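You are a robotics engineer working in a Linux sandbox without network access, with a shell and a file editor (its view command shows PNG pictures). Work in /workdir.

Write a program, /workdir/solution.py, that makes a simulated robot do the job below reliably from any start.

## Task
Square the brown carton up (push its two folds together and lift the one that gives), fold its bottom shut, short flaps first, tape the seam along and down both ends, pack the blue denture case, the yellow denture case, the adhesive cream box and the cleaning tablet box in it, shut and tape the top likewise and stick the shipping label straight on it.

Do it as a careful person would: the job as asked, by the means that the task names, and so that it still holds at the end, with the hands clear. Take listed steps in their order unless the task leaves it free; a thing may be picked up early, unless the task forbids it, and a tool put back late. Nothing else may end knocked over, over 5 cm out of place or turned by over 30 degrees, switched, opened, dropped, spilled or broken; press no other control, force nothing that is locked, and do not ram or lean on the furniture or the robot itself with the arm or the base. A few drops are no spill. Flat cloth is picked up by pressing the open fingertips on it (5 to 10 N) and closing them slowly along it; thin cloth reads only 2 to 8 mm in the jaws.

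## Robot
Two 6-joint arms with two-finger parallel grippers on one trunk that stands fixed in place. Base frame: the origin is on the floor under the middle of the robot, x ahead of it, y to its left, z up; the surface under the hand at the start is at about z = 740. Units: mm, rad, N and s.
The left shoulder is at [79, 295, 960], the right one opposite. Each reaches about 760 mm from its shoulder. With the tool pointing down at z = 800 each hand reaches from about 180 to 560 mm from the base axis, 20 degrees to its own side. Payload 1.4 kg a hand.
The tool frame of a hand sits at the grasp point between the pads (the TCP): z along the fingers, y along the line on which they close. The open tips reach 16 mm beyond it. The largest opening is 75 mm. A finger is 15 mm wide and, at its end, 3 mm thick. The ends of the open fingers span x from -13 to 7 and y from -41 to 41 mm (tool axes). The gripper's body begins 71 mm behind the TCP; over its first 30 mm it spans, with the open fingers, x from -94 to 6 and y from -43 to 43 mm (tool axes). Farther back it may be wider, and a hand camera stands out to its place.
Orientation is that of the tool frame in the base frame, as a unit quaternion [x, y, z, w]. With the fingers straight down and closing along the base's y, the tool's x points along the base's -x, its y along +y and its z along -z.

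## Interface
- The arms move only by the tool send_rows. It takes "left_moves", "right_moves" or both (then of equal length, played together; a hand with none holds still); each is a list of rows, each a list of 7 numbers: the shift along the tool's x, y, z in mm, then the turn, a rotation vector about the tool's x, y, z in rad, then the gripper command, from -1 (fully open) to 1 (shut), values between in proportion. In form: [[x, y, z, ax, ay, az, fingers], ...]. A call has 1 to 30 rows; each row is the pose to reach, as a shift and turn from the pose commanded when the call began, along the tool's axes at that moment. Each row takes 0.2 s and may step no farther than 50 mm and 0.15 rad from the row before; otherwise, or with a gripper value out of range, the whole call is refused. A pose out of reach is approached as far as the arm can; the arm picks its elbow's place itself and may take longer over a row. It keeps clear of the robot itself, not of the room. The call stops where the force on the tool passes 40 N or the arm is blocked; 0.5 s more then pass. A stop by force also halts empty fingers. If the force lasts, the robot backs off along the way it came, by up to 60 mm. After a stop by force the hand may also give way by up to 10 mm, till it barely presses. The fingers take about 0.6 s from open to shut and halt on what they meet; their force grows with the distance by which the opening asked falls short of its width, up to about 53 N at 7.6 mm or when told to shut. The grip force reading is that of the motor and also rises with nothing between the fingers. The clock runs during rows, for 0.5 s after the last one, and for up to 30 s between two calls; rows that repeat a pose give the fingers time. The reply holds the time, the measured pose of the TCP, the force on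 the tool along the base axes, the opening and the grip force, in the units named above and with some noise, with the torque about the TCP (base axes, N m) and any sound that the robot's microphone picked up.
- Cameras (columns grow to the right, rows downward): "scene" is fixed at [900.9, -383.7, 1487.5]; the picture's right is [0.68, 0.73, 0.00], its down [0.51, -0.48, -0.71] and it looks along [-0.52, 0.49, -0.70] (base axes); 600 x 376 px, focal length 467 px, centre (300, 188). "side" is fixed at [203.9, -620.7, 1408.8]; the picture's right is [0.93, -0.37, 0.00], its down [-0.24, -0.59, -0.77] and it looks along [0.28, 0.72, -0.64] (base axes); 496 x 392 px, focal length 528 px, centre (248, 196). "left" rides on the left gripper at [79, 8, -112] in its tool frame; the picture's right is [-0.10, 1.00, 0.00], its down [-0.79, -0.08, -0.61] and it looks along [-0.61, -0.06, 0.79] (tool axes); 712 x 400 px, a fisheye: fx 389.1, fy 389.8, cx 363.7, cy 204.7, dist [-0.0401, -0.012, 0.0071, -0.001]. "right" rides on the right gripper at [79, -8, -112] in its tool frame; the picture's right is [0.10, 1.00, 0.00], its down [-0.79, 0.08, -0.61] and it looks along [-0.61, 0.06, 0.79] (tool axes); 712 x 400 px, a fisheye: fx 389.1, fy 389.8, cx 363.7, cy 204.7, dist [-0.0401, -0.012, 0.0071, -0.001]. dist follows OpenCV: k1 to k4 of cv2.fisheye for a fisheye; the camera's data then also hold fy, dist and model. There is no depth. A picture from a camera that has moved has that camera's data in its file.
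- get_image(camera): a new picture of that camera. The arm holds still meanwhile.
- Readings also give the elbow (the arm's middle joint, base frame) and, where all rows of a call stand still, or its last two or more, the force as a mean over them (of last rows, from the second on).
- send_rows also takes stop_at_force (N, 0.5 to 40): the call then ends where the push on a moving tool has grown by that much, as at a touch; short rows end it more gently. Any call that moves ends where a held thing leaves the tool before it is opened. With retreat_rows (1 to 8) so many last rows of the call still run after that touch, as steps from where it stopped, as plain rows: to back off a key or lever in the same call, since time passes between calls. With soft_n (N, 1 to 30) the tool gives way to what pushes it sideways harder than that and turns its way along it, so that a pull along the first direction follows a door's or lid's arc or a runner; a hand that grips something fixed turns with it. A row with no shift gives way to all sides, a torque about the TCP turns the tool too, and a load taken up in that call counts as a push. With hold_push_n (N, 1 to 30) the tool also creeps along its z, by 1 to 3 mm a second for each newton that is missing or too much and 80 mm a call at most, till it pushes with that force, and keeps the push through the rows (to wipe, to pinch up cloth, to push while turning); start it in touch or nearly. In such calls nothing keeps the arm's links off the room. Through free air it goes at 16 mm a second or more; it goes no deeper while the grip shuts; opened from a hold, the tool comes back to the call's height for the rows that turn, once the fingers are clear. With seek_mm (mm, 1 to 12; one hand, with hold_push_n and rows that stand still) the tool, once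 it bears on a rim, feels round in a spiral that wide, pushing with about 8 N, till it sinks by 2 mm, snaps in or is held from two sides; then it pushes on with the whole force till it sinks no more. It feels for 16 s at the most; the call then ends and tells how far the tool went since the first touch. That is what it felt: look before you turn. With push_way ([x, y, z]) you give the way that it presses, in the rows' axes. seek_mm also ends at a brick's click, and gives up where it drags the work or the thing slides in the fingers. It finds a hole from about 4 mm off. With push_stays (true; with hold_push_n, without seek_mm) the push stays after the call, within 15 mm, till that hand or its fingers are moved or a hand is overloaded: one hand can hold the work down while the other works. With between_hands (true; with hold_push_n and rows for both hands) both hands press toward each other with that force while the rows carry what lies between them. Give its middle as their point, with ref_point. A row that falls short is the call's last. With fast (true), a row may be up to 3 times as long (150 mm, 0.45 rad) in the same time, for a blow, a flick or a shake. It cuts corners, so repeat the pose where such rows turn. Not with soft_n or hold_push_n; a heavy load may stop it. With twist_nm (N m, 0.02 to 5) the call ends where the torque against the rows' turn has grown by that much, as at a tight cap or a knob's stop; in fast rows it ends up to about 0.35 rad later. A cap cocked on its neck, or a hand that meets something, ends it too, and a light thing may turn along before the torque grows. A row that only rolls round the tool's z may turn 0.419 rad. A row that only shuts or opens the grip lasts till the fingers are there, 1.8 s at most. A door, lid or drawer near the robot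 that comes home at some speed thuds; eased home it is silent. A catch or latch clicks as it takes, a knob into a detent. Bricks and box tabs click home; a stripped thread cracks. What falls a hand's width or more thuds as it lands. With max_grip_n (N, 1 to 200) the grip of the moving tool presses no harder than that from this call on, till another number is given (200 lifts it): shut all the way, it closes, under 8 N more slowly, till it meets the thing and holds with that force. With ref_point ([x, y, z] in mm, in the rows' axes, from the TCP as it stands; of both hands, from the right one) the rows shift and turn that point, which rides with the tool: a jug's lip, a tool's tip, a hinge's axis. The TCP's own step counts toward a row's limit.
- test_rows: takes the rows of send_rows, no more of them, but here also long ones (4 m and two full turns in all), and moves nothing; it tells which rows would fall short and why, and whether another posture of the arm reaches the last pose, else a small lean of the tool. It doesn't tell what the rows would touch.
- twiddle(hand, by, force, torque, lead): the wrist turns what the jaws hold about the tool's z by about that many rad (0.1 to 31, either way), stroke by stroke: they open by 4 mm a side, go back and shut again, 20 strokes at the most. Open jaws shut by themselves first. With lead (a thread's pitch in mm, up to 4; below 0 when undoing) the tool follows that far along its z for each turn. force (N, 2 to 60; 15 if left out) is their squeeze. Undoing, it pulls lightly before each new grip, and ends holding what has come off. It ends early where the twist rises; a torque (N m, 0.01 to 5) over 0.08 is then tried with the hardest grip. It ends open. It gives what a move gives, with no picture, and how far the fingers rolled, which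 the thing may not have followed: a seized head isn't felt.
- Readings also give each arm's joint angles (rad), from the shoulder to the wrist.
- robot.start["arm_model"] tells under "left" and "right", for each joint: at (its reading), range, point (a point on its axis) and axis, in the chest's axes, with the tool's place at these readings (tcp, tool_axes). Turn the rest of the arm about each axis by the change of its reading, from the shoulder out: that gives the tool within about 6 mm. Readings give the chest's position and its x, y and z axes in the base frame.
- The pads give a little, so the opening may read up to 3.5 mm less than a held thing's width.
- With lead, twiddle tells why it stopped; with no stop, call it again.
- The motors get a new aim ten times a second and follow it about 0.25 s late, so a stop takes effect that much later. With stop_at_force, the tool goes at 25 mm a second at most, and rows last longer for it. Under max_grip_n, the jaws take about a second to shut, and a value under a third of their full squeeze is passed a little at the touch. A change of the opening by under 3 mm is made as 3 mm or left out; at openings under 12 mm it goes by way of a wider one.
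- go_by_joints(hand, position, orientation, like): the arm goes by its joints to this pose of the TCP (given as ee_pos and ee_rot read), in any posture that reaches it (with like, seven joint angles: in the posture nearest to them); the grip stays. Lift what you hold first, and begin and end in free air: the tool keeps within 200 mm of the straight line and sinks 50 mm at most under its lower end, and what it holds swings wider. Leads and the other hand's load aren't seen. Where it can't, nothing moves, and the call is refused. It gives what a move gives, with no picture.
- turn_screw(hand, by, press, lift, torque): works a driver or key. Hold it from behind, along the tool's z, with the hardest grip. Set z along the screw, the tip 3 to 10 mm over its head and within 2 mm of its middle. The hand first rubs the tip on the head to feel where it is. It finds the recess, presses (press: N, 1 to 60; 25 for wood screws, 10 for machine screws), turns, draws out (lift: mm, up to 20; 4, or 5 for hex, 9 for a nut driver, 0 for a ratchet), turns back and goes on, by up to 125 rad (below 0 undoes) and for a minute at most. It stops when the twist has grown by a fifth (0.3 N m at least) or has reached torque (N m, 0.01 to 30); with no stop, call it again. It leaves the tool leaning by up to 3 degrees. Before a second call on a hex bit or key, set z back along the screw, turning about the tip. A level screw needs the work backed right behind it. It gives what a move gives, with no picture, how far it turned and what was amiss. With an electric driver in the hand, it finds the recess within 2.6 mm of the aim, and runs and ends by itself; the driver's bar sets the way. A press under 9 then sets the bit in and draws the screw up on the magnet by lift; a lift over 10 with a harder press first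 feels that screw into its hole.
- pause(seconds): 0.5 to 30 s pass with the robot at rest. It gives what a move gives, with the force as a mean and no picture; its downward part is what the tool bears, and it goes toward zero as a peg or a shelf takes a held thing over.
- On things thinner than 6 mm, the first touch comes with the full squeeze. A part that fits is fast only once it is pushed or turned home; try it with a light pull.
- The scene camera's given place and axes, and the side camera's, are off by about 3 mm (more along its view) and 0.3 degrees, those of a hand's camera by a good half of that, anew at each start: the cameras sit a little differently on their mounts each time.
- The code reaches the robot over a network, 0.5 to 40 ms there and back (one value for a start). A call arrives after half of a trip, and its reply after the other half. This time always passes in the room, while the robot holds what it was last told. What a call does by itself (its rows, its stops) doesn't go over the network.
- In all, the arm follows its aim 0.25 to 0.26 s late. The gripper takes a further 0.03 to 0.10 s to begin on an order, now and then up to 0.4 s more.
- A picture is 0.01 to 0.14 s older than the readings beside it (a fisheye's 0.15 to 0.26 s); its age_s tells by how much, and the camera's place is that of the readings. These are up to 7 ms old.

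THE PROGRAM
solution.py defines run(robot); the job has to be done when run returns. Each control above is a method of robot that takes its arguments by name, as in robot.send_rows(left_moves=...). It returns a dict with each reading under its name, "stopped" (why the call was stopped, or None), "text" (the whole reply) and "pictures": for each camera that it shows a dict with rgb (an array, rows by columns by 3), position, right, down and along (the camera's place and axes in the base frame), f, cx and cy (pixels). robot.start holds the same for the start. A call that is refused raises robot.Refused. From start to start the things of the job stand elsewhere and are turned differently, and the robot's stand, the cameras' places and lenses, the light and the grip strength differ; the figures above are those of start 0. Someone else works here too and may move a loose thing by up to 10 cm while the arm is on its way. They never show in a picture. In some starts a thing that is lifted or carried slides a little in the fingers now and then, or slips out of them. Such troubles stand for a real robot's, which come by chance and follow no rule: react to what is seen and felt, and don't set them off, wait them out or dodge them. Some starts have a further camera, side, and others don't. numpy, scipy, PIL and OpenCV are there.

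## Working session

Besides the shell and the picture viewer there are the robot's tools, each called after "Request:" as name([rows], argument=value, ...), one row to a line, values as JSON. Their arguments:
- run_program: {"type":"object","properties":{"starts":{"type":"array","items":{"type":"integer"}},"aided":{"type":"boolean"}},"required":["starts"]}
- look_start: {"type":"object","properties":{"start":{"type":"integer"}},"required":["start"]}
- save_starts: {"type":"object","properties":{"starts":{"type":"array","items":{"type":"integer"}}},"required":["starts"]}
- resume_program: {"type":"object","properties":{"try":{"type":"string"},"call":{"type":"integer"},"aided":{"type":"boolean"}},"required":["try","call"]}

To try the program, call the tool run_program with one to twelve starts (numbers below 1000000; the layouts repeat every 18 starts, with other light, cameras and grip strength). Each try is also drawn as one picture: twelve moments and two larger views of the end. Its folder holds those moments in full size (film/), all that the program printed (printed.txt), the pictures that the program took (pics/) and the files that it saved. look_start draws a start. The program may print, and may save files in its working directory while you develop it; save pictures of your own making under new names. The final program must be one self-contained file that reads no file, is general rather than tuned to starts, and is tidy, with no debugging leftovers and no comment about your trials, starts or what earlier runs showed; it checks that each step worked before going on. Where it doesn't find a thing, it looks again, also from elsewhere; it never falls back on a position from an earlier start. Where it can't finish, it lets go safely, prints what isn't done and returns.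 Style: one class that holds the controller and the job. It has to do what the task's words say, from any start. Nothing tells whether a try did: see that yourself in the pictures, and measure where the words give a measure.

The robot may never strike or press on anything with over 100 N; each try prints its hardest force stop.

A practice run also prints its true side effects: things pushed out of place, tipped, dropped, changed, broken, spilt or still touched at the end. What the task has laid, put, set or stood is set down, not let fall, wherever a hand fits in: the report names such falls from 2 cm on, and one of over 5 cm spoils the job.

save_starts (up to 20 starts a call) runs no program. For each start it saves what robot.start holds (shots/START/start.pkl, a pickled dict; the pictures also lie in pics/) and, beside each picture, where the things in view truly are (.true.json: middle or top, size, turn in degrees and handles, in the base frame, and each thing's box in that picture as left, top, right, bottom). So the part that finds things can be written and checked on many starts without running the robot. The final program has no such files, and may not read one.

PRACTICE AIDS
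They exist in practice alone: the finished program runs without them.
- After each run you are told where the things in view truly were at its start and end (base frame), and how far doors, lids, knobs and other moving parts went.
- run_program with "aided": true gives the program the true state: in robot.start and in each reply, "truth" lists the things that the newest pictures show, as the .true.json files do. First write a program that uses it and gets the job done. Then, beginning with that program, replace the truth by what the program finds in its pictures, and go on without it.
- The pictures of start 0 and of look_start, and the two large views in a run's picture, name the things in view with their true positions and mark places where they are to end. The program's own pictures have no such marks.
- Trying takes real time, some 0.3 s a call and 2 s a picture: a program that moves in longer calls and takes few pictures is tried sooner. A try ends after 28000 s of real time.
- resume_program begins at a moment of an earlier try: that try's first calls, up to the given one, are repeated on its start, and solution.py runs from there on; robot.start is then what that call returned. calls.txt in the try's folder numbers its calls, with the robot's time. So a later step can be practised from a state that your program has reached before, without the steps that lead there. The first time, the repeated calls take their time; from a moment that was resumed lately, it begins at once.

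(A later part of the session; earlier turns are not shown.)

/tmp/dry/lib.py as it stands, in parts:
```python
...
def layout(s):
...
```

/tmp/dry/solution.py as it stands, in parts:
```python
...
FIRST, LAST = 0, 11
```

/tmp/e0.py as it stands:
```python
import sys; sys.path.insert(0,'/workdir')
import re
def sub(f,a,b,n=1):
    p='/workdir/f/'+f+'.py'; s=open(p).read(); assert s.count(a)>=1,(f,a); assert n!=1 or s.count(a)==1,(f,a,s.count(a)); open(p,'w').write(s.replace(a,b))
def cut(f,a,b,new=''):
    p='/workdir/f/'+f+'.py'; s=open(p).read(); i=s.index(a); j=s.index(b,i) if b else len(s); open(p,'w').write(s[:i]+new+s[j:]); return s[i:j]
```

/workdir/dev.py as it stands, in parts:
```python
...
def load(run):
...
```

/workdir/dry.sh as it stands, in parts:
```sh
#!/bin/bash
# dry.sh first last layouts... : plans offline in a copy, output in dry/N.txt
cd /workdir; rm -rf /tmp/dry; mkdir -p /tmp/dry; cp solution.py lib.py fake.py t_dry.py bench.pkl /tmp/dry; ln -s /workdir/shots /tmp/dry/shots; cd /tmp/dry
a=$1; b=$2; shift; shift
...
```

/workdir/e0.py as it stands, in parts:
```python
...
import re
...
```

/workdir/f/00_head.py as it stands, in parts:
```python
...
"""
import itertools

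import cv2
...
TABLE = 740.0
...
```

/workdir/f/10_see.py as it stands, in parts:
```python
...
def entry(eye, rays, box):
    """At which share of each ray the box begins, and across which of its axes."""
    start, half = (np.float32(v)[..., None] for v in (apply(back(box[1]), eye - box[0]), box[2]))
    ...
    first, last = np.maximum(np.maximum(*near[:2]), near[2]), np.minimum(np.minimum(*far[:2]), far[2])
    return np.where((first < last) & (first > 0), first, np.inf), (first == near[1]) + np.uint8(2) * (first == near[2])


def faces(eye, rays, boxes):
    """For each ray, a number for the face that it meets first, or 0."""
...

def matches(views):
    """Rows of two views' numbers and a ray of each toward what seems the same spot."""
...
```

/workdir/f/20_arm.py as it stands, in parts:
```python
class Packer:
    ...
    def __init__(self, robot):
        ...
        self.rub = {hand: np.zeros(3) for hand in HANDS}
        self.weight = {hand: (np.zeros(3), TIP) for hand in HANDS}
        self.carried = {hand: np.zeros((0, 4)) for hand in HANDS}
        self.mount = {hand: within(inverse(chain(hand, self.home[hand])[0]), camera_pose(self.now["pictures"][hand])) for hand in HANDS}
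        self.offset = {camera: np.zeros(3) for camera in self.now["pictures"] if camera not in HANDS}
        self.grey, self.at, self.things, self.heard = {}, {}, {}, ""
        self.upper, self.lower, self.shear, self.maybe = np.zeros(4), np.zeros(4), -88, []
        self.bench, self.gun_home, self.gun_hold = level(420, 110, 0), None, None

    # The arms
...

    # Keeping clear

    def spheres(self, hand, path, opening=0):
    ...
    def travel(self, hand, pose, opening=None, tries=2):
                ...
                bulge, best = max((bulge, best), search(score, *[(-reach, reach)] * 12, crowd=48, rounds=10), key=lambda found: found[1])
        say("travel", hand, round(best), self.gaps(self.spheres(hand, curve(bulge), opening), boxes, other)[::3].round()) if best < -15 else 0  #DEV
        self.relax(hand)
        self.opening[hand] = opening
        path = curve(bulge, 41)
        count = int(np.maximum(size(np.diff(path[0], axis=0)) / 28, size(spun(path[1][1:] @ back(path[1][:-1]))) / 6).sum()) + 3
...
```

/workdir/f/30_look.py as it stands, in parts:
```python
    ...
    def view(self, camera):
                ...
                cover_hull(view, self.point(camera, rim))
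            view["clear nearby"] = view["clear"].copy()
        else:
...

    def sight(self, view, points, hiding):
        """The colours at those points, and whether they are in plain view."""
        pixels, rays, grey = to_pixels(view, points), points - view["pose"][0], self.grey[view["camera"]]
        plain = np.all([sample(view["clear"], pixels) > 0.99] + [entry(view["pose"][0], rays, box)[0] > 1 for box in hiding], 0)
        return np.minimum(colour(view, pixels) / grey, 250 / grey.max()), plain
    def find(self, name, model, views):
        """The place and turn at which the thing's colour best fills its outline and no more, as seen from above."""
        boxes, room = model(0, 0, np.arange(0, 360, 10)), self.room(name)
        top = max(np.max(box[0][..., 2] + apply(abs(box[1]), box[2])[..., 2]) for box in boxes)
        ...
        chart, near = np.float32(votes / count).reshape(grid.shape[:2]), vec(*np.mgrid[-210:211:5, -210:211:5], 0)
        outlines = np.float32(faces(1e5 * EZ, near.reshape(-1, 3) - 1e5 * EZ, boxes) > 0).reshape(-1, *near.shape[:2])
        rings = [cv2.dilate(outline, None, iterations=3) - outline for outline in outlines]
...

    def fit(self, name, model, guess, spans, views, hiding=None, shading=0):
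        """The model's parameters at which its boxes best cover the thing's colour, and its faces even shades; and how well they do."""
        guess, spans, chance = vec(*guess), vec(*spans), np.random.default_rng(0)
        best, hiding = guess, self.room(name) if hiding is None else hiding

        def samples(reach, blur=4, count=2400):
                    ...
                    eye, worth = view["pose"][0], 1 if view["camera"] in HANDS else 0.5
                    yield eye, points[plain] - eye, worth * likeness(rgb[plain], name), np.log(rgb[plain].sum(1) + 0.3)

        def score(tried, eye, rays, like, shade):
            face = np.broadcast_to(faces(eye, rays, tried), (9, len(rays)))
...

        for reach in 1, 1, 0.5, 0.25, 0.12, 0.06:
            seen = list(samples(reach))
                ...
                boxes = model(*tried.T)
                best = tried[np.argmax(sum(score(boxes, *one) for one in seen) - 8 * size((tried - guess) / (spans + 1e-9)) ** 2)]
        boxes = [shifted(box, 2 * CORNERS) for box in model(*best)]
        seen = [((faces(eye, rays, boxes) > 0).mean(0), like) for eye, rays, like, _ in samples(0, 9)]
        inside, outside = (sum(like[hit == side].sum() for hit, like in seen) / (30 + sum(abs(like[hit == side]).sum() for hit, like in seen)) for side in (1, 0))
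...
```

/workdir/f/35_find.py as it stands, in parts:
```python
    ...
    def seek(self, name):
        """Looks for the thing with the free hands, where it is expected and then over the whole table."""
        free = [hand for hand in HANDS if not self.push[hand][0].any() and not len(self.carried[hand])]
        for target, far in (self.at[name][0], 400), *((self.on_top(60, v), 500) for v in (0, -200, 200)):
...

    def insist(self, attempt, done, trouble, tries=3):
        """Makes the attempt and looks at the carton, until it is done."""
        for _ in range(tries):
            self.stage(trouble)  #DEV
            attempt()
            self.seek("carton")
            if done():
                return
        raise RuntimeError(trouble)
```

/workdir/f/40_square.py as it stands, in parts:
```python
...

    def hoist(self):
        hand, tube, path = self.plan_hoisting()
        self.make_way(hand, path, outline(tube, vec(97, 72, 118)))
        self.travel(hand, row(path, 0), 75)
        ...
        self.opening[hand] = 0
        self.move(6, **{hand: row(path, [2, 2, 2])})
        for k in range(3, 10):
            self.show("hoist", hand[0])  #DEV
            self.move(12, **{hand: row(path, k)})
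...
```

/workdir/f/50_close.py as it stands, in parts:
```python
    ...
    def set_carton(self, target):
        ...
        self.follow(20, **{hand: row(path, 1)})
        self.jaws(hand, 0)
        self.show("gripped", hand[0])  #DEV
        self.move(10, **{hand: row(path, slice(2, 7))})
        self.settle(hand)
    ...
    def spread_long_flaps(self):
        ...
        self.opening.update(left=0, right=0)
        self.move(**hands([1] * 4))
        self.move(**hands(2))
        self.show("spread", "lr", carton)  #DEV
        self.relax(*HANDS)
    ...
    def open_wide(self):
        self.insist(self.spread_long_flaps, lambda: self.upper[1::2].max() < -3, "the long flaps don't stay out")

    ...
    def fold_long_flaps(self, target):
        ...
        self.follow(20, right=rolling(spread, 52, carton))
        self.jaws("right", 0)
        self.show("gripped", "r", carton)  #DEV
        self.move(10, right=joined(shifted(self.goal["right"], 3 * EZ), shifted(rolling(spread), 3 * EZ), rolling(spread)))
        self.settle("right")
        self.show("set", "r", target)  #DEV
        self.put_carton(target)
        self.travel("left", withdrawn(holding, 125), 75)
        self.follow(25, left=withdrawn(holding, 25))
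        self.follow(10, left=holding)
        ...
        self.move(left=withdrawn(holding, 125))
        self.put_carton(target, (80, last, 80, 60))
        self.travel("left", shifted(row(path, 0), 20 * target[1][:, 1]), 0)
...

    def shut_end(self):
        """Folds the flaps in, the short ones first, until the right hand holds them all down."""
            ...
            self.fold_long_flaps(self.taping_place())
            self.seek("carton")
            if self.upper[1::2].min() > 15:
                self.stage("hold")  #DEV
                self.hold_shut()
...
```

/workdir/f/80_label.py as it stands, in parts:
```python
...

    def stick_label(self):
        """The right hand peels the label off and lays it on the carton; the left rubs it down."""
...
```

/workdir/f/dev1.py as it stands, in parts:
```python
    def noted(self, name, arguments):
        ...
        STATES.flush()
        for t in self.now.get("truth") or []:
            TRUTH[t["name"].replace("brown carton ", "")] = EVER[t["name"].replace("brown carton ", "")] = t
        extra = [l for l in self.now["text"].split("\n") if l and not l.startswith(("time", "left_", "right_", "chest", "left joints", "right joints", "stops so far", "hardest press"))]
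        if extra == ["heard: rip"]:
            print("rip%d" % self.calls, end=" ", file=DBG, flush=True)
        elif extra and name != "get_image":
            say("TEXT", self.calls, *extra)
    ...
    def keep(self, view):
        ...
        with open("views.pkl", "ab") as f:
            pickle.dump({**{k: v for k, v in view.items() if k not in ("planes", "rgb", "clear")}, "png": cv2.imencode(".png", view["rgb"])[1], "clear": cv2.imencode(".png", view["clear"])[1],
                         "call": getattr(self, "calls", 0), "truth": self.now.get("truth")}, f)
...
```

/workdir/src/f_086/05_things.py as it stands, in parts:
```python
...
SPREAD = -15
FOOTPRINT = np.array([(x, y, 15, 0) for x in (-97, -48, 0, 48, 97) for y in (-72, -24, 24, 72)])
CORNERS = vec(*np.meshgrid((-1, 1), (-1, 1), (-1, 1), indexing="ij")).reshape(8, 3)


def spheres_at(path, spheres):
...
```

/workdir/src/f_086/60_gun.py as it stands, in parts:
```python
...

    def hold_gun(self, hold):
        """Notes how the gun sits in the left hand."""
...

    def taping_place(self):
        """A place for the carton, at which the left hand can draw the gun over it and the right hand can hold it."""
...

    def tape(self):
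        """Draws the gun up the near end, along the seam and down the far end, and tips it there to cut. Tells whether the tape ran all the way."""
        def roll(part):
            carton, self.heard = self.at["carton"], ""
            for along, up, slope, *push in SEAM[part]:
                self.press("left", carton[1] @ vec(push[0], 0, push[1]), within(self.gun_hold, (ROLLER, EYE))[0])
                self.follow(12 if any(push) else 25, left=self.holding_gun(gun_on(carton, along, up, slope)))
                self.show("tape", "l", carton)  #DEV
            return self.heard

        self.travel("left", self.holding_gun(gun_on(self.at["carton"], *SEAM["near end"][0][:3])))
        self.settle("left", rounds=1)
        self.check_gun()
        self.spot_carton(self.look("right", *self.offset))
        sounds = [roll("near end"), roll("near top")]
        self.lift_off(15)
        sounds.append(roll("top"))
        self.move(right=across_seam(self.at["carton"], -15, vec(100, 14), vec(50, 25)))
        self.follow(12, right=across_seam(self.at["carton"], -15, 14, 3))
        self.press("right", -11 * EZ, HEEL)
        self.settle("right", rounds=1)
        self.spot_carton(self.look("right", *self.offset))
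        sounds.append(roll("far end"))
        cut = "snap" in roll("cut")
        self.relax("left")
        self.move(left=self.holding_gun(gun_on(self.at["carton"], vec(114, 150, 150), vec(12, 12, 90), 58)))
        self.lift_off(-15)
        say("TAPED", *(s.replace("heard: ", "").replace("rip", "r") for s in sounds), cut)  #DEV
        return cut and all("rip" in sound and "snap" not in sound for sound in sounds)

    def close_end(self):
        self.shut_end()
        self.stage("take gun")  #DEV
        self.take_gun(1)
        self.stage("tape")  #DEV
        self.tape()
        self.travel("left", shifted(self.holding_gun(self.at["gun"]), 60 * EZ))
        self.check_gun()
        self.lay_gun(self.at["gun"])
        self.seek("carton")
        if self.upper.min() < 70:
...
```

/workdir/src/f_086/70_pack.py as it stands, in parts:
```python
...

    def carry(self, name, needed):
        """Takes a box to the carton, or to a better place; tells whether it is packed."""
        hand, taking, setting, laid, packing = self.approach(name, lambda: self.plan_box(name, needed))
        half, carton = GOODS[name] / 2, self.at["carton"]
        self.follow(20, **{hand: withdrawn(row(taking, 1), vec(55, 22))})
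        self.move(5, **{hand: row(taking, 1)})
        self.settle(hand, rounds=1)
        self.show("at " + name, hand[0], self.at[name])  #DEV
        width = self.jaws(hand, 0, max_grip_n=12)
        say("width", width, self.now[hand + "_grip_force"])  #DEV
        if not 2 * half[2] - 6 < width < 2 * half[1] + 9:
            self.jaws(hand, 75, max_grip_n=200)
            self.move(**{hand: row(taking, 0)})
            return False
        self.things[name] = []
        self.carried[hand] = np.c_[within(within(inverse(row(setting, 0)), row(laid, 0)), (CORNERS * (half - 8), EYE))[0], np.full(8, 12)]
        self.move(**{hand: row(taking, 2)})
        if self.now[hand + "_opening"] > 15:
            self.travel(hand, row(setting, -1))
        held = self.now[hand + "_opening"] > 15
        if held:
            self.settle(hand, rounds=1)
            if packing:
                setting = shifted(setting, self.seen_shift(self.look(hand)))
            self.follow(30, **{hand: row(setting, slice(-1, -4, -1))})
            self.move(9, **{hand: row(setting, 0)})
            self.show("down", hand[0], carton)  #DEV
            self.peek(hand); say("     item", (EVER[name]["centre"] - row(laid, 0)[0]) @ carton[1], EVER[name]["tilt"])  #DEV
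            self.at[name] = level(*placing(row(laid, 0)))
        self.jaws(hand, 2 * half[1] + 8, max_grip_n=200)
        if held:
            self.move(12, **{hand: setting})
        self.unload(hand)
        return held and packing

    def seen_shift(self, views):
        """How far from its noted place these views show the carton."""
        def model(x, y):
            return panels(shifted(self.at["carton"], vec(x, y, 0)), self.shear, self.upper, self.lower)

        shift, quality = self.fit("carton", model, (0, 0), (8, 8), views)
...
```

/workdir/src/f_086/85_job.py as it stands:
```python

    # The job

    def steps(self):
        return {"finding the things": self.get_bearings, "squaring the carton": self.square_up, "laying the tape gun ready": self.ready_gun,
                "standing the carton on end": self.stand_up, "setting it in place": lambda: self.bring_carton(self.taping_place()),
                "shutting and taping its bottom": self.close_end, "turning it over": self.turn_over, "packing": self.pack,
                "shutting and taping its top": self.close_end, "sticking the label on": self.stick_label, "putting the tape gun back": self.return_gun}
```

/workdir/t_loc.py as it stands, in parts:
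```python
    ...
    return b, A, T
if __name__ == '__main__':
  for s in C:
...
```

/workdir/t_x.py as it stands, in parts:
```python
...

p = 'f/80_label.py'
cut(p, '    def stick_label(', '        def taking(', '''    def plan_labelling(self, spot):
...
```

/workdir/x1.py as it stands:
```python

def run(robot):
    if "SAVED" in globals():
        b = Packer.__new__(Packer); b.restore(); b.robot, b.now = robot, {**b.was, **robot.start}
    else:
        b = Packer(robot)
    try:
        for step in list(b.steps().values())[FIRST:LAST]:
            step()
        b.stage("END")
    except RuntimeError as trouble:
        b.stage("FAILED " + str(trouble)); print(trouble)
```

```bash
cd /workdir && cat > /tmp/e1.py <<'E'
exec(open('/workdir/e0.py').read())
# state
sub('20_arm','''        self.weight = {hand: (np.zeros(3), TIP) for hand in HANDS}
        self.carried = {hand: np.zeros((0, 4)) for hand in HANDS}
''','''        self.held, self.seat, self.carried, self.weight = {}, {}, {}, {}
''')
sub('20_arm','''        self.grey, self.at, self.things, self.heard = {}, {}, {}, ""
''','''        self.grey, self.at, self.things, self.load, self.heard = {}, {}, {}, {}, ""
''')
sub('20_arm','''        self.bench, self.gun_home, self.gun_hold = level(420, 110, 0), None, None
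''','''        self.bench, self.gun_home = level(420, 110, 0), None
        for hand in HANDS:
            self.hold(hand, None)
''')
sub('20_arm','''    # Keeping clear
''','''    def hold(self, hand, name, seat=(np.zeros(3), EYE)):
        """Notes what the hand carries, and how that sits in it."""
        self.held[hand], self.seat[hand], self.things[name] = name, seat, []
        self.carried[hand] = np.c_[spheres_at(seat, BULKS[name])]
        self.weight[hand] = GUN_WEIGHT * (name == "gun") * EZ, within(seat, (18 * EX, EYE))[0]

    def holding(self, hand, path):
        """The tool's path that takes what it carries along that path."""
        return within(path, inverse(self.seat[hand]))

    def lay(self, hand, pose):
        """Sets what the hand carries down on the table."""
        name, grip = self.held[hand], self.holding(hand, pose)
        self.travel(hand, shifted(grip, 50 * EZ))
        self.follow(12, **{hand: shifted(grip, times(vec(42, 4), EZ))})
        self.hold(hand, None)
        self.relax(hand)
        self.move(5, **{hand: grip})
        self.jaws(hand, min(self.now[hand + "_opening"] + 34, 75), max_grip_n=200)
        self.move(**{hand: withdrawn(grip, 70)})
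        self.put(name, pose)

    # Keeping clear
''')
sub('20_arm','''        self.relax(hand)
        self.opening[hand] = opening
        path = curve''','''        if best < -70 or self.gaps(self.spheres(hand, pose, opening), boxes, other) < -25:
            raise RuntimeError(f"the {hand} arm finds no way")
        self.relax(hand)
        self.opening[hand] = opening
        path = curve''')
sub('20_arm','if best < -15 else 0  #DEV','if best < -22 or self.gaps(self.spheres(hand, pose, opening), boxes, other) < -3 else 0  #DEV')
cut('05_things','FOOTPRINT =','CORNERS =')
sub('05_things','''.reshape(8, 3)
''','''.reshape(8, 3)
BULKS = {None: np.zeros((0, 4)), "gun": GUN_SPHERES, **{name: np.c_[CORNERS * (whole / 2 - 8), np.full(8, 12)] for name, whole in GOODS.items()}}
''')
# seeing
sub('30_look','def fit(self, name, model, guess, spans, views, hiding=None, shading=0):','def fit(self, name, model, guess, spans, views, hiding=None):')
sub('30_look',"colour, and its faces even shades; and how","colour, and how")
cut('30_look','        def score(tried, eye, rays, like, shade):','        for reach in 1, 1, 0.5')
sub('30_look',', np.log(rgb[plain].sum(1) + 0.3)','')
sub('30_look','sum(score(boxes, *one) for one in seen)','sum((faces(eye, rays, boxes) > 0) @ like for eye, rays, like in seen)')
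sub('30_look','for eye, rays, like, _ in samples','for eye, rays, like in samples')
sub('30_look','best, hiding = guess, self.room(name) if hiding is None else hiding','best, hiding = guess, self.hiding(name) if hiding is None else hiding')
sub('30_look','boxes, room = model(0, 0, np.arange(0, 360, 10)), self.room(name)','boxes, room = model(0, 0, np.arange(0, 360, 10)), self.hiding(name)')
sub('30_look','''    def sight(''','''    def hiding(self, name):
        """The boxes that may hide the thing, with what is in and on the carton."""
        return self.room(name) + [grown(within(within(self.at["carton"], pose), HULLS[other][-1]), 4) for other, pose in self.load.items()]

    def sight(''')
for f in '30_look',:
    sub(f,'(faces(eye, rays, boxes) > 0)','meeting(eye, rays, boxes)',0); sub(f,'faces(1e5 * EZ, near.reshape(-1, 3) - 1e5 * EZ, boxes) > 0','meeting(1e5 * EZ, near.reshape(-1, 3) - 1e5 * EZ, boxes)')
sub('30_look','entry(view["pose"][0], rays, box)[0] > 1','entry(view["pose"][0], rays, box) > 1')
sub('10_see',', and across which of its axes."""','."""')
sub('10_see',', (first == near[1]) + np.uint8(2) * (first == near[2])','')
cut('10_see','def faces(','def matches','''def meeting(eye, rays, boxes):
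    return least(*(entry(eye, rays, box) for box in boxes)) < np.inf


''')
sub('35_find','not len(self.carried[hand])]','not self.held[hand]]')
cut('35_find','    def insist(',None,'''    def insist(self, attempt, done, trouble, tries=3):
        """Makes the attempt and looks at the carton, until it is done."""
        while not done():
            if not tries:
                raise RuntimeError(trouble)
            self.stage(trouble)  #DEV
            attempt()
            self.seek("carton")
            tries -= 1

    def check_grip(self, *hands):
        if min(self.now[hand + "_opening"] for hand in hands) < 1.2:
            raise RuntimeError("a flap isn't in the jaws")
''')
# squaring, closing
sub('40_square','''        self.move(6, **{hand: row(path, [2, 2, 2])})
''','''        self.move(6, **{hand: row(path, [2, 2, 2])})
        self.check_grip(hand)
''')
sub('40_square','''    def hoist(self):
''','''    def hoist(self):
        self.square_up()
''')
sub('50_close','''        self.jaws(hand, 0)
''','''        self.jaws(hand, 0)
        self.check_grip(hand)
''')
sub('50_close','''        self.move(**hands([1] * 4))
''','''        self.move(**hands([1] * 4))
        self.check_grip(*HANDS)
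''')
sub('50_close','''        self.jaws("right", 0)
''','''        self.jaws("right", 0)
        self.check_grip("right")
''')
cut('50_close','        self.travel("left", withdrawn(holding, 125), 75)','        self.put_carton(target, (80, last, 80, 60))','''        if spread < 15:
            self.travel("left", withdrawn(holding, 125), 75)
            self.follow(25, left=withdrawn(holding, 25))
            self.follow(10, left=holding)
            self.settle("left", rounds=1)
            self.show("shorts", "l", target)  #DEV
            self.follow(16, left=holding, right=rolling(rolled[1:]))
            self.show("roll", "lr", target)  #DEV
            self.relax("left")
            self.move(left=withdrawn(holding, 125))
''')
cut('50_close','    def shut_end(',None,'''    def fold_flaps(self):
        if self.upper[3] < 15:
            self.open_wide()
            self.insist(self.fold_short_flaps, lambda: self.upper[::2].min() > 50, "the short flaps don't stay folded")
        self.stage("long flaps")  #DEV
        self.fold_long_flaps(self.taping_place())

    def shut_end(self):
        """Folds the flaps in, the short ones first, and has the right hand hold them all down."""
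        self.insist(self.fold_flaps, lambda: self.upper[1::2].min() > 15, "the long flaps don't stay folded")
        self.stage("hold")  #DEV
        self.hold_shut()
        self.seek("carton")
        if self.upper.min() < 70:
            raise RuntimeError("the long flaps don't shut")
''')
sub('50_close','lambda: self.upper[1::2].max() < -3','lambda: self.upper[1::2].max() < -6')
# gun
cut('60_gun','    def hold_gun(','    def taping_place','''    def gun_reach(self, gun, *facings):
        """How much room the left hand has to take the gun those ways round."""
        grips = joined(*(withdrawn(within(gun, gun_grip(facing)), vec(0, 70)) for facing in facings))
        return self.gaps(self.spheres("left", grips, 55), self.room("gun"), table=TABLE - 20).min(-1)

    def take_gun(self, facing):
        def plan():
            if self.gun_reach(self.at["gun"], facing) < -8:
                raise RuntimeError("the tape gun is out of reach")
            return "left", 55, withdrawn(within(self.at["gun"], gun_grip(facing)), vec(70, 30, 0))

        for _ in range(4):
            _, path = self.approach("gun", plan)
            self.follow(15, left=row(path, [0, 1]))
            self.move(5, left=row(path, 2))
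            self.show("at gun", "l", self.at["gun"])  #DEV
            self.jaws("left", 0)
            self.hold("left", "gun", shifted(inverse(gun_grip(facing)), (self.pose("left")[0] - self.goal["left"][0]) * EZ))
            self.follow(14, left=shifted(row(path, 2), 50 * EZ))
            if self.now["left_opening"] > 12:
                return
            self.hold("left", None)
            self.move(left=row(path, 0))
            self.seek("gun")
        raise RuntimeError("the tape gun can't be taken")

    def check_gun(self):
        """Sees how far the gun has slid in the jaws."""
        def seat(x, z, pivot):
            return within((vec(x, 0, z), turn(EY, pivot)), self.seat["left"])

        if self.now["left_opening"] < 12:
            raise RuntimeError("the tape gun has left the jaws")
        views, hand = [{**view, "clear": view["clear nearby"]} for view in self.look("left")], self.pose("left")
        slid, quality = self.fit("gun", lambda *slid: shape("gun", within(hand, seat(*slid))), (0, 0, 0), (12, 6, 12), views, [])
        self.hold("left", "gun", seat(*slid * (quality > GLIMPSED and size(slid) > 6)))
        say("  held", self.calls, slid, "q%d" % (100 * quality), within(hand, self.seat["left"])[0] - TRUTH.get("red tape gun", {"centre": 0})["centre"])  #DEV

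    def ready_gun(self):
        """Lays the gun where the left hand can take it the other way round, as it must for taping."""
        def score(*where):
            gun = within(self.bench, level(*where, SHAPES["gun"][1]))
            laid = spheres_at(gun, GUN_SPHERES)
            return least(self.gun_reach(gun, 1, -1), clearance(laid, self.room("gun")), self.on_bench(spheres_at(gun, GUN_SPHERES[3:])), 15) \\
                + ((laid[0] - self.bench[0]) @ self.bench[1][:, 1]).min((-1, -2)) / 10

        if self.gun_home is None or self.gun_reach(self.at["gun"], 1) < -4:
            where, best = search(score, (-110, 80), (150, 340), (-90, -10))
            self.stage("gun rest %s %d" % (where, best))  #DEV
            self.take_gun(-1)
            self.gun_home = self.gun_home or self.at["gun"]
            self.lay("left", within(self.bench, level(*where, SHAPES["gun"][1])))

    def return_gun(self):
        self.stage("return gun")  #DEV
        self.take_gun(-1)
        self.lay("left", self.gun_home)
        self.seek("gun")
        if apart(self.at["gun"], self.gun_home) > 25:
            raise RuntimeError("the tape gun isn't back in its place")

''')
cut('60_gun','    def tape(',None,'''    def tape(self):
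        """Draws the gun up the near end, along the seam and down the far end, and tips it there to cut.
        Tells how often the tape was heard to run on each of the three."""
        def gun(*where):
            return self.holding("left", gun_on(self.at["carton"], *where))

        def roll(part):
            self.heard = ""
            for *where, along, up in SEAM[part]:
                self.press("left", self.at["carton"][1] @ vec(along, 0, up), within(self.seat["left"], (ROLLER, EYE))[0])
                self.follow(12 if along or up else 25, left=gun(*where))
                self.show("tape", "l", self.at["carton"])  #DEV
            sounds.append(self.heard.replace("heard: ", "").replace("rip", "r").replace("snap", "S"))  #DEV
            return self.heard.count("rip")

        sounds = []  #DEV
        self.travel("left", gun(*SEAM["near end"][0][:3]))
        self.settle("left", rounds=1)
        self.check_gun()
        self.spot_carton(self.look("right", *self.offset))
        near, top = roll("near end"), roll("near top")
        self.lift_off(15)
        top += roll("top")
        self.move(right=across_seam(self.at["carton"], -15, vec(100, 14), vec(50, 25)))
        self.follow(12, right=across_seam(self.at["carton"], -15, 14, 3))
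        self.press("right", -11 * EZ, HEEL)
        self.settle("right", rounds=1)
        self.spot_carton(self.look("right", *self.offset))
        far = roll("far end") + roll("cut")
        self.relax("left")
        self.move(left=gun(vec(114, 150, 150), vec(12, 12, 90), 58))
        self.lift_off(-15)
        say("TAPED", " / ".join(sounds))  #DEV
        return vec(near, top, far)

    def close_end(self):
        """Shuts and tapes the upper end; goes over it again while tape is missing and more still sticks."""
        laid = 0
        for _ in range(3):
            self.ready_gun()
            self.shut_end()
            self.stage("take gun")  #DEV
            self.take_gun(1)
            self.stage("tape")  #DEV
            more = self.tape()
            laid += more
            self.lay("left", self.at["gun"])
            self.seek("carton")
            if self.upper.min() > 70 and all(laid >= ((2, 10, 2) if more.any() else (1, 7, 1))):
                return self.put_carton(self.at["carton"], np.full(4, 90))
        raise RuntimeError("the tape doesn't hold")
''')
# packing
cut('70_pack','    def carry(',None,'''    def carry(self, name, needed):
        """Takes a box into the carton, or to a better place."""
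        hand, taking, setting, laid, packing = self.approach(name, lambda: self.plan_box(name, needed))
        self.make_way(hand, row(setting, [-1, 0]))
        self.follow(20, **{hand: withdrawn(row(taking, 1), vec(55, 22))})
        self.move(5, **{hand: row(taking, 1)})
        self.settle(hand, rounds=1)
        self.show("at " + name, hand[0], self.at[name])  #DEV
        width = self.jaws(hand, 0, max_grip_n=12)
        say("width", width, self.now[hand + "_grip_force"])  #DEV
        if not GOODS[name][2] - 6 < width < GOODS[name][1] + 9:
            self.jaws(hand, 75, max_grip_n=200)
            return self.move(**{hand: row(taking, 0)})
        self.hold(hand, name, within(inverse(row(setting, 0)), row(laid, 0)))
        self.move(8, **{hand: row(taking, 2)})
        if self.now[hand + "_opening"] > 15:
            self.travel(hand, row(setting, -1))
        if self.now[hand + "_opening"] > 15:
            self.settle(hand, rounds=1)
            if not (self.follow(30, **{hand: row(setting, slice(-1, -4, -1))}) and self.move(9, **{hand: row(setting, 0)}) and self.behind(hand) < 18):
                self.move(12, **{hand: row(setting, slice(2, None))})
                raise RuntimeError(f"the {name} doesn't go down")
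            self.show("down", hand[0], self.at["carton"])  #DEV
            self.peek(hand); say("     item", (EVER[name]["centre"] - row(laid, 0)[0]) @ self.at["carton"][1], EVER[name]["tilt"])  #DEV
            self.at[name] = level(*placing(row(laid, 0)), TABLE + SHAPES[name][1] + packing * (SLOTS[name][2] + 50))
            self.jaws(hand, GOODS[name][1] + 8)
            self.move(12, **{hand: setting})
            if packing:
                self.load[name] = within(inverse(self.at["carton"]), self.at[name])
        self.hold(hand, None)
        self.jaws(hand, GOODS[name][1] + 8, max_grip_n=200)
        if name in self.load: say("     in", *self.fit(name, lambda *place: shape(name, level(*place, self.at[name][0][2])), placing(self.at[name]), (20, 20, 15), self.look(hand), walls(self.at["carton"])))  #DEV

    def pack(self):
        """The easiest of the three lower boxes goes in first; the last box lies on them."""
        if not self.load:
            self.bring_carton(self.packing_place())
        self.open_wide()
        demands = {name: [-20, -20, -20, -12, -6, -2] for name in GOODS}
        while waiting := [name for name in GOODS if name not in self.load]:
            name = waiting[0] if len(waiting) < 3 else max(waiting[:-1], key=lambda name: self.plan_packing(name)[-1])
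            if not demands[name]:
                raise RuntimeError(f"the {name} can't be taken")
            self.stage(name)  #DEV
            self.carry(name, demands[name].pop())
            self.seek("carton" if name in self.load else name)
            say("  inside", *(((EVER[n]["centre"] - self.at["carton"][0]) @ self.at["carton"][1]).round() for n in self.load), [round(EVER[n]["tilt"]) for n in self.load])  #DEV
''')
# label
sub('80_label','''        self.settle("right")
        self.lab("over", spot)  #DEV
''','''        self.settle("right")
        if self.label_at(self.at["label"], self.look("left", *self.offset))[1] > SEEN:
            raise RuntimeError("the label stays on its feeder")
        self.lab("over", spot)  #DEV
''')
sub('80_label','''        self.seek("carton")
        self.lab("done", spot)  #DEV
''','''        self.load["label"] = within(inverse(self.at["carton"]), spot)
        views = self.seek("carton")
        (*_, askew), quality = self.label_at(within(self.at["carton"], self.load["label"]), views)
        self.lab("done", spot)  #DEV
        if quality < GLIMPSED or abs(askew) > 6:
            raise RuntimeError("the label isn't straight on the carton")
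''')
sub('80_label','''    def stick_label(''','''    def label_at(self, pose, views):
        """How far from that pose the label is shifted and turned, and how well it shows there."""
        found = self.fit("label", lambda *off: shape("label", within(pose, level(*off, 0))), (0, 0, 0), (20, 20, 12), views, [])  #DEV
        say("   label at", found[0], "q%d" % (100 * found[1]))  #DEV
        return self.fit("label", lambda *off: shape("label", within(pose, level(*off, 0))), (0, 0, 0), (20, 20, 12), views, [])

    def stick_label(''')
open('/workdir/f/85_job.py','w').write('''
    # The job

    def let_go(self):
        """Puts back what the hands carry, and draws them off what they touch."""
        self.relax(*HANDS)
        for hand in sorted(HANDS, key=lambda hand: not self.held[hand]):
            with contextlib.suppress(RuntimeError, self.robot.Refused):
                if self.held[hand] and self.now[hand + "_opening"] > 12:
                    self.lay(hand, self.at[self.held[hand]])
                self.hold(hand, None)
                self.jaws(hand, max(self.opening[hand], 25), max_grip_n=200)
                if clearance(self.standing(hand), self.room()) < 20:
                    self.move(**{hand: shifted(withdrawn(self.goal[hand], vec(30, 70)), times(vec(4, 25), EZ))})

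    def achieve(self, step):
        """Does a step of the job, after a trouble anew from what is seen; gives the first trouble if it can't be done."""
        troubles = []
        while len(troubles) < 4:
            try:
                if troubles and "carton" in self.at:
                    self.spot("gun", self.seek("carton"))
                return step()
            except (RuntimeError, self.robot.Refused) as trouble:
                self.stage("TROUBLE " + str(trouble)); self.peek()  #DEV
                troubles.append(trouble)
                self.let_go()
        return troubles[0]

    def work(self):
        steps = {"finding the things": self.get_bearings, "squaring the carton": self.square_up, "laying the tape gun ready": self.ready_gun,
                 "standing the carton on end": self.stand_up, "setting it in place": lambda: self.bring_carton(self.taping_place()),
                 "shutting and taping its bottom": self.close_end, "turning it over": self.turn_over, "packing it": self.pack,
                 "shutting and taping its top": self.close_end, "sticking the label on": self.stick_label}
        steps = dict(list(steps.items())[FIRST:LAST])  #DEV
        for k, step in enumerate(steps.values()):
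            if trouble := self.achieve(step):
                print(f"Not done, as {trouble}:", ", ".join(list(steps)[k:]))
                self.stage("FAILED " + str(trouble))  #DEV
                break
        if LAST < 11: return self.stage("END")  #DEV
        if self.gun_home and (trouble := self.achieve(self.return_gun)):
            print(f"Not done, as {trouble}: putting the tape gun back")
        self.stage("END")  #DEV
''')
sub('00_head','import itertools\n','import contextlib\nimport itertools\n')
open('/workdir/x1.py','w').write('''

def run(robot):
    if "SAVED" in globals():
        b = Packer.__new__(Packer); b.restore(); b.robot, b.now = robot, {**b.was, **robot.start}
        if not hasattr(b, "held"):
            b.held, b.seat, b.load = {}, {}, {}
            for h in HANDS: b.hold(h, None)
    else:
        b = Packer(robot)
    b.work()
''')
sub('dev1','''        for t in self.now.get("truth") or []:
''','''        for t in self.now.get("truth") or []:
            old = EVER.get(t["name"])
            if old and size(vec(*t["centre"]) - old["centre"]) > 12 and "label" not in t["name"].split()[1:] and "door" not in t["name"] and not any(n and n in t["name"] for n in (*self.held.values(), *self.load)) \\
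                    and ("carton" not in t["name"] or min(size(self.reading(h)[0] - t["centre"]) for h in HANDS) > 230 and name != "get_image"):
                say("MOVED", self.calls, t["name"], vec(*t["centre"]) - old["centre"], round(t["yaw"] - old["yaw"]), [round(size(self.reading(h)[0] - old["centre"])) for h in HANDS])
''')
sub('dev1','if k not in ("planes", "rgb", "clear")}','if k not in ("planes", "rgb", "clear", "clear nearby")}')
E
python3 /tmp/e1.py && ./r.sh 0 11 && cat > t_dry.py <<'E'
"""Plans the whole job on true layouts, with an ideal robot and perfect sight."""
from lib import *
import time
def ideal(s):
    b = layout(s); r = b.robot
    b.spot = lambda name, v: b.put(name, b.at[name]) or True; b.look = lambda *a: [{'clear nearby': 0}] * 2
    b.spot_carton = lambda v: True; b.fit = lambda name, model, guess, *a: (vec(*guess), 0.6); b.show = b.lab = b.peek = lambda *a: None
    def square(h):
        flat = flat_under(*b.at['carton'][0][:2], heading(-b.at['carton'][1][:, 2])); _, place, slide, _ = b.plan_squaring(flat); b.shear = 0
        b.put_carton(lying(within(place, (-slide * EY, EYE)), 90))
    b.square = square; tape = b.tape; b.tape = lambda: tape() + 10
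    for n in GOODS: S.EVER[n] = dict(centre=np.zeros(3), tilt=0)
    b.point = lambda hand, spot=TIP: within(b.goal[hand], (spot, EYE))[0]; b.behind = lambda h: 0; b.correct = lambda h: None; b.press = lambda *a: None
    return b
def dry(s, first=1, last=11):
    b = ideal(s)
    for k in range(first, min(last, 10)):
        pickle.dump({k: v for k, v in vars(b).items() if not callable(v)}, open('/workdir/dry/%d_%d.pkl' % (s, k), 'wb'))
        S.FIRST, S.LAST = k, k + 1 + (k == 9 and last > 10); b.work()
    return b
def moment(s, k):
    b = ideal(s); vars(b).update(pickle.load(open('/workdir/dry/%d_%d.pkl' % (s, k), 'rb'))); return b
if __name__ == '__main__':
    for s in map(int, sys.argv[1:]):
        t = time.time(); print('start', s); b = dry(s); print(round(time.time() - t), 's real', round(b.robot.t), 's sim')
E
cat > ds.sh <<'E'
#!/bin/bash
cd /workdir; for n in ${@:-$(seq 0 17)}; do echo -n "$n: "; python3 - $n <<'P'
import sys,re
out=[]; L=open('dry/%s.txt'%sys.argv[1]).read().split('\n'); h=[]; pair=[]
for l in L:
    w=l.split()
    if not w: continue
    if w[0]=='hoist': h.append(float(w[-1]))
    elif w[0]=='pair':
        pair.append(float(w[-1]))
        if len(pair)%4==0 and min(pair[-2:])<4: out.append('pair%d:%d'%(len(pair)//4,min(pair[-2:])))
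    elif w[0] in('squaring','station','set','long','second','pinch','label','rub') and float(w[-1])<5: out.append(w[0]+':'+w[-1])
    elif w[0]=='plan': out.append(w[1][:2]+w[-2][0].upper()+':%d'%float(w[-1]))
    elif w[0]=='fetch': out.append('f%s:%d'%(w[1][0].upper(),float(w[-1])))
    elif w[0]=='travel': out.append('T%s%s'%(w[1][0],w[2])+re.sub(r'\.? +',',',l[l.index('['):]))
    elif 'TROUBLE' in l or 'Error' in l: out.append('!'+' '.join(w[4:] if 'TROUBLE' in l else w))
print('hoist:%d'%max(h+[-20]),*out, '' if 'return gun' in ' '.join(L) else 'UNFINISHED')
P
done
E
chmod +x ds.sh; time ./dry.sh 1 11 0 3; ./ds.sh 0 3
```

```text
0: 3: 
real	2m56.484s
user	5m0.955s
sys	0m18.754s
Traceback (most recent call last):
  File "<stdin>", line 10, in <module>
ValueError: could not convert string to float: 'q60'
Traceback (most recent call last):
  File "<stdin>", line 10, in <module>
ValueError: could not convert string to float: 'q60'
```

```bash
cd /workdir && sed -i "s/    if not w: continue/    if not w or w[:2]==['label','at']: continue/" ds.sh && ./ds.sh 0 3
```

```text
0: hoist:13 clR:9 blL:-5 fL:8 Tl-37[15,11,9,7,6,2,8.] blR:7 yeL:-15 fL:3 Tl-26[12,18,21,20,16,3,6.] yeL:9 adR:11 
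3: hoist:0 Tl-22[15,26,50,41,27,26,25.] blL:10 yeL:9 clL:-44 fL:-10 Tl-10[-4,1,9,18,28,32,-6.] clR:9 adL:11 long:4.7 
```

```bash
cd /workdir && cp -r f src/f_087 && ./r.sh 0 11 && (nohup ./dry.sh 1 11 1 2 4 5 6 7 8 9 10 11 12 13 14 15 16 17 >/dev/null 2>&1 &) ; sleep 3
```

```text
(no output)
```

Request:
run_program(starts=[36,37,38,39,40,43,45,46,49,53], aided=true)

```text
start 36: the program ran to its end; ended at 1528 s after 1104 calls; force stops 0; side effects: none; picture: runs/087_start36/film.png
truly, at the start (base frame, mm): blue denture case middle [627.0, 193.0, 758.0], turned 95.0 degrees; brown carton inside top [423.0, 157.0, 813.0], turned -91.0 degrees; yellow denture case middle [643.0, 62.0, 758.0], turned -94.0 degrees; adhesive cream box middle [455.0, -222.0, 752.0], turned 178.0 degrees; cleaning tablet box middle [374.0, -121.0, 757.0], turned -22.0 degrees; shipping label middle [571.0, -196.0, 815.0], turned -91.0 degrees; brown carton left bottom flap middle [386.0, 183.0, 748.0], turned to 0.0 degrees (shut 90.0, open 0.0); brown carton front bottom flap middle [381.0, 158.0, 742.0], turned to 0.0 degrees (shut 90.0, open 0.0); brown carton left wall middle [466.0, 181.0, 748.0], turned to 2.0 degrees (shut 90.0, open 0.0); brown carton back bottom flap middle [378.0, 19.0, 751.0], turned to 0.0 degrees (shut 90.0, open 0.0); brown carton left top flap middle [546.0, 179.0, 748.0], turned to 0.0 degrees (shut 90.0, open 0.0); brown carton front top flap middle [549.0, 154.0, 742.0], turned to 0.0 degrees (shut 90.0, open 0.0); red tape gun middle [514.0, 367.0, 769.0], turned 4.0 degrees; brown carton right bottom flap middle [381.0, -7.0, 744.0], turned to -0.0 degrees (shut 90.0, open 0.0); brown carton back wall middle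 [462.0, 16.0, 751.0], turned to 178.0 degrees (shut 90.0, open 0.0); brown carton right wall middle [461.0, -9.0, 744.0], turned to 2.0 degrees (shut 90.0, open 0.0)
truly, at the end (base frame, mm): brown carton middle [406.0, 84.0, 790.0], turned 24.0 degrees; shipping label middle [431.0, 21.0, 840.0], turned -66.0 degrees; brown carton front top flap middle [420.0, 51.0, 838.0], turned to 90.3 degrees (shut 90.0, open 0.0); brown carton right top flap middle [491.0, 43.0, 834.0], turned to 89.9 degrees (shut 90.0, open 0.0); brown carton right wall middle [523.0, 57.0, 790.0], turned to 89.8 degrees (shut 90.0, open 0.0); brown carton back top flap middle [449.0, -15.0, 838.0], turned to 90.2 degrees (shut 90.0, open 0.0); brown carton left top flap middle [379.0, -6.0, 834.0], turned to 89.9 degrees (shut 90.0, open 0.0); red tape gun middle [532.0, 369.0, 769.0], turned 5.0 degrees; brown carton left wall middle [346.0, -21.0, 790.0], turned to 89.8 degrees (shut 90.0, open 0.0); brown carton back wall middle [464.0, -47.0, 790.0], turned to 90.2 degrees (shut 90.0, open 0.0); door lever middle [118.0, 522.0, 1021.0], turned to -0.0 degrees (shut 0.0, open 40.0); carton leaflet middle [794.0, 148.0, 873.0], turned -91.0 degrees
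truly, parts that move: brown carton left bottom flap turns from 90 (shut) to 0 (open) degrees: 0 at the start, 0 to 127.5 on the way, 89.7 at the end; brown carton front bottom flap turns from 90 (shut) to 0 (open) degrees: 0 at the start, -40.9 to 90.3 on the way, 90.1 at the end; brown carton left wall turns from 90 (shut) to 0 (open) degrees: 2 at the start, 2 to 135 on the way, 89.8 at the end; brown carton back bottom flap turns from 90 (shut) to 0 (open) degrees: 0 at the start, -39.9 to 90.1 on the way, 90 at the end; brown carton left top flap turns from 90 (shut) to 0 (open) degrees: 0 at the start, 0 to 128.5 on the way, 89.9 at the end; brown carton front top flap turns from 90 (shut) to 0 (open) degrees: 0 at the start, -41.2 to 90.3 on the way, 90.3 at the end; brown carton right bottom flap turns from 90 (shut) to 0 (open) degrees: -0 at the start, -0 to 126.9 on the way, 89.7 at the end; brown carton back wall turns from 90 (shut) to 0 (open) degrees: 178 at the start, 45 to 178 on the way, 90.2 at the end

start 37: the program ran to its end; ended at 1428 s after 1043 calls; force stops 0; side effects: none; picture: runs/087_start37/film.png
truly, at the start (base frame, mm): blue denture case middle [654.0, 243.0, 758.0], turned -100.0 degrees; brown carton inside top [388.0, 163.0, 813.0], turned -74.0 degrees; yellow denture case middle [638.0, 110.0, 758.0], turned -86.0 degrees; adhesive cream box middle [358.0, -191.0, 752.0], turned -176.0 degrees; cleaning tablet box middle [685.0, -70.0, 757.0], turned 149.0 degrees; shipping label middle [636.0, -207.0, 815.0], turned -104.0 degrees; brown carton left bottom flap middle [344.0, 177.0, 748.0], turned to 0.0 degrees (shut 90.0, open 0.0); brown carton left wall middle [421.0, 199.0, 748.0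], turned to 2.0 degrees (shut 90.0, open 0.0); brown carton front bottom flap middle [348.0, 152.0, 742.0], turned to 0.0 degrees (shut 90.0, open 0.0); brown carton left top flap middle [498.0, 220.0, 748.0], turned to 0.0 degrees (shut 90.0, open 0.0); brown carton front top flap middle [509.0, 197.0, 742.0], turned to 0.0 degrees (shut 90.0, open 0.0); brown carton back bottom flap middle [385.0, 17.0, 751.0], turned to 0.0 degrees (shut 90.0, open 0.0); brown carton back wall middle [466.0, 40.0, 751.0], turned to 178.0 degrees (shut 90.0, open 0.0); red tape gun middle [545.0, 378.0, 769.0], turned -2.0 degrees; brown carton right bottom flap middle [396.0, -6.0, 744.0], turned to -0.0 degrees (shut 90.0, open 0.0); brown carton right wall middle [473.0, 15.0, 744.0], turned to 2.0 degrees (shut 90.0, open 0.0)
truly, at the end (base frame, mm): brown carton middle [400.0, 72.0, 790.0], turned 20.0 degrees; shipping label middle [430.0, 5.0, 840.0], turned -70.0 degrees; brown carton front top flap middle [412.0, 39.0, 838.0], turned to 90.3 degrees (shut 90.0, open 0.0); brown carton right top flap middle [483.0, 26.0, 834.0], turned to 89.9 degrees (shut 90.0, open 0.0); red tape gun middle [548.0, 381.0, 769.0], turned -2.0 degrees; brown carton right wall middle [516.0, 38.0, 790.0], turned to 89.7 degrees (shut 90.0, open 0.0); brown carton left top flap middle [368.0, -16.0, 834.0], turned to 89.9 degrees (shut 90.0, open 0.0); brown carton back top flap middle [438.0, -29.0, 838.0], turned to 90.1 degrees (shut 90.0, open 0.0); brown carton left wall middle [335.0, -29.0, 790.0], turned to 89.7 degrees (shut 90.0, open 0.0); brown carton back wall middle [450.0, -62.0, 790.0], turned to 90.3 degrees (shut 90.0, open 0.0); door lever middle [138.0, 553.0, 1021.0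], turned to -0.0 degrees (shut 0.0, open 40.0); carton leaflet middle [806.0, 189.0, 873.0], turned -95.0 degrees
truly, parts that move: brown carton left bottom flap turns from 90 (shut) to 0 (open) degrees: 0 at the start, 0 to 120.1 on the way, 89.7 at the end; brown carton left wall turns from 90 (shut) to 0 (open) degrees: 2 at the start, 2 to 135 on the way, 89.7 at the end; brown carton front bottom flap turns from 90 (shut) to 0 (open) degrees: 0 at the start, -40.9 to 90.3 on the way, 90 at the end; brown carton left top flap turns from 90 (shut) to 0 (open) degrees: 0 at the start, 0 to 123.7 on the way, 89.9 at the end; brown carton front top flap turns from 90 (shut) to 0 (open) degrees: 0 at the start, -40.9 to 90.3 on the way, 90.3 at the end; brown carton back bottom flap turns from 90 (shut) to 0 (open) degrees: 0 at the start, -40.4 to 90 on the way, 90 at the end; brown carton back wall turns from 90 (shut) to 0 (open) degrees: 178 at the start, 45 to 178 on the way, 90.3 at the end; brown carton right bottom flap turns from 90 (shut) to 0 (open) degrees: -0 at the start, -0 to 120.3 on the way, 89.7 at the end

start 38: the program ran to its end; ended at 1330 s after 996 calls; force stops 1, the hardest at 40 N; side effects: none; picture: runs/087_start38/film.png
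truly, at the start (base frame, mm): blue denture case middle [592.0, 206.0, 758.0], turned -112.0 degrees; brown carton inside top [325.0, 122.0, 813.0], turned -102.0 degrees; yellow denture case middle [577.0, 57.0, 758.0], turned -8.0 degrees; adhesive cream box middle [374.0, -207.0, 752.0], turned 148.0 degrees; cleaning tablet box middle [511.0, -46.0, 757.0], turned -92.0 degrees; shipping label middle [535.0, -207.0, 815.0], turned -126.0 degrees; brown carton left bottom flap middle [293.0, 154.0, 748.0], turned to 0.0 degrees (shut 90.0, open 0.0); brown carton left wall middle [371.0, 138.0, 748.0], turned to 2.0 degrees (shut 90.0, open 0.0); brown carton front bottom flap middle [284.0, 130.0, 742.0], turned to 0.0 degrees (shut 90.0, open 0.0); brown carton left top flap middle [449.0, 122.0, 748.0], turned to 0.0 degrees (shut 90.0, open 0.0); brown carton front top flap middle [448.0, 96.0, 742.0], turned to 0.0 degrees (shut 90.0, open 0.0); red tape gun middle [461.0, 373.0, 769.0], turned 3.0 degrees; brown carton back bottom flap middle [255.0, -7.0, 751.0], turned to 0.0 degrees (shut 90.0, open 0.0); brown carton back wall middle [337.0, -24.0, 751.0], turned to 178.0 degrees (shut 90.0, open 0.0); brown carton right bottom flap middle [254.0, -32.0, 744.0], turned to -0.0 degrees (shut 90.0, open 0.0); brown carton right wall middle [332.0, -48.0, 744.0], turned to 2.0 degrees (shut 90.0, open 0.0)
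truly, at the end (base frame, mm): brown carton middle [386.0, 66.0, 790.0], turned 18.0 degrees; shipping label middle [417.0, -3.0, 840.0], turned -73.0 degrees; brown carton front top flap middle [398.0, 32.0, 838.0], turned to 90.3 degrees (shut 90.0, open 0.0); red tape gun middle [464.0, 373.0, 769.0], turned 2.0 degrees; brown carton right top flap middle [468.0, 17.0, 834.0], turned to 89.9 degrees (shut 90.0, open 0.0); brown carton left top flap middle [352.0, -21.0, 834.0], turned to 89.9 degrees (shut 90.0, open 0.0); brown carton right wall middle [502.0, 29.0, 790.0], turned to 89.4 degrees (shut 90.0, open 0.0); brown carton back top flap middle [422.0, -36.0, 838.0], turned to 90.0 degrees (shut 90.0, open 0.0); brown carton left wall middle [318.0, -33.0, 790.0], turned to 89.4 degrees (shut 90.0, open 0.0); brown carton back wall middle [433.0, -70.0, 790.0], turned to 90.6 degrees (shut 90.0, open 0.0); door lever middle [77.0, 525.0, 1021.0], turned to -0.0 degrees (shut 0.0, open 40.0); carton leaflet middle [751.0, 124.0, 873.0], turned -94.0 degrees
truly, parts that move: brown carton left bottom flap turns from 90 (shut) to 0 (open) degrees: 0 at the start, 0 to 121.9 on the way, 89.6 at the end; brown carton left wall turns from 90 (shut) to 0 (open) degrees: 2 at the start, 2 to 135 on the way, 89.4 at the end; brown carton front bottom flap turns from 90 (shut) to 0 (open) degrees: 0 at the start, -41 to 90.3 on the way, 89.9 at the end; brown carton left top flap turns from 90 (shut) to 0 (open) degrees: 0 at the start, -0.2 to 125.3 on the way, 89.9 at the end; brown carton front top flap turns from 90 (shut) to 0 (open) degrees: 0 at the start, -41.8 to 90.4 on the way, 90.3 at the end; brown carton back bottom flap turns from 90 (shut) to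 0 (open) degrees: 0 at the start, -42.7 to 90 on the way, 90 at the end; brown carton back wall turns from 90 (shut) to 0 (open) degrees: 178 at the start, 45 to 178 on the way, 90.6 at the end; brown carton right bottom flap turns from 90 (shut) to 0 (open) degrees: -0 at the start, -0 to 124.1 on the way, 89.7 at the end

start 39: the program crashed; ended at 1010 s after 644 calls; force stops 0; side effects: pk tablets is still touched; picture: runs/087_start39/film.png
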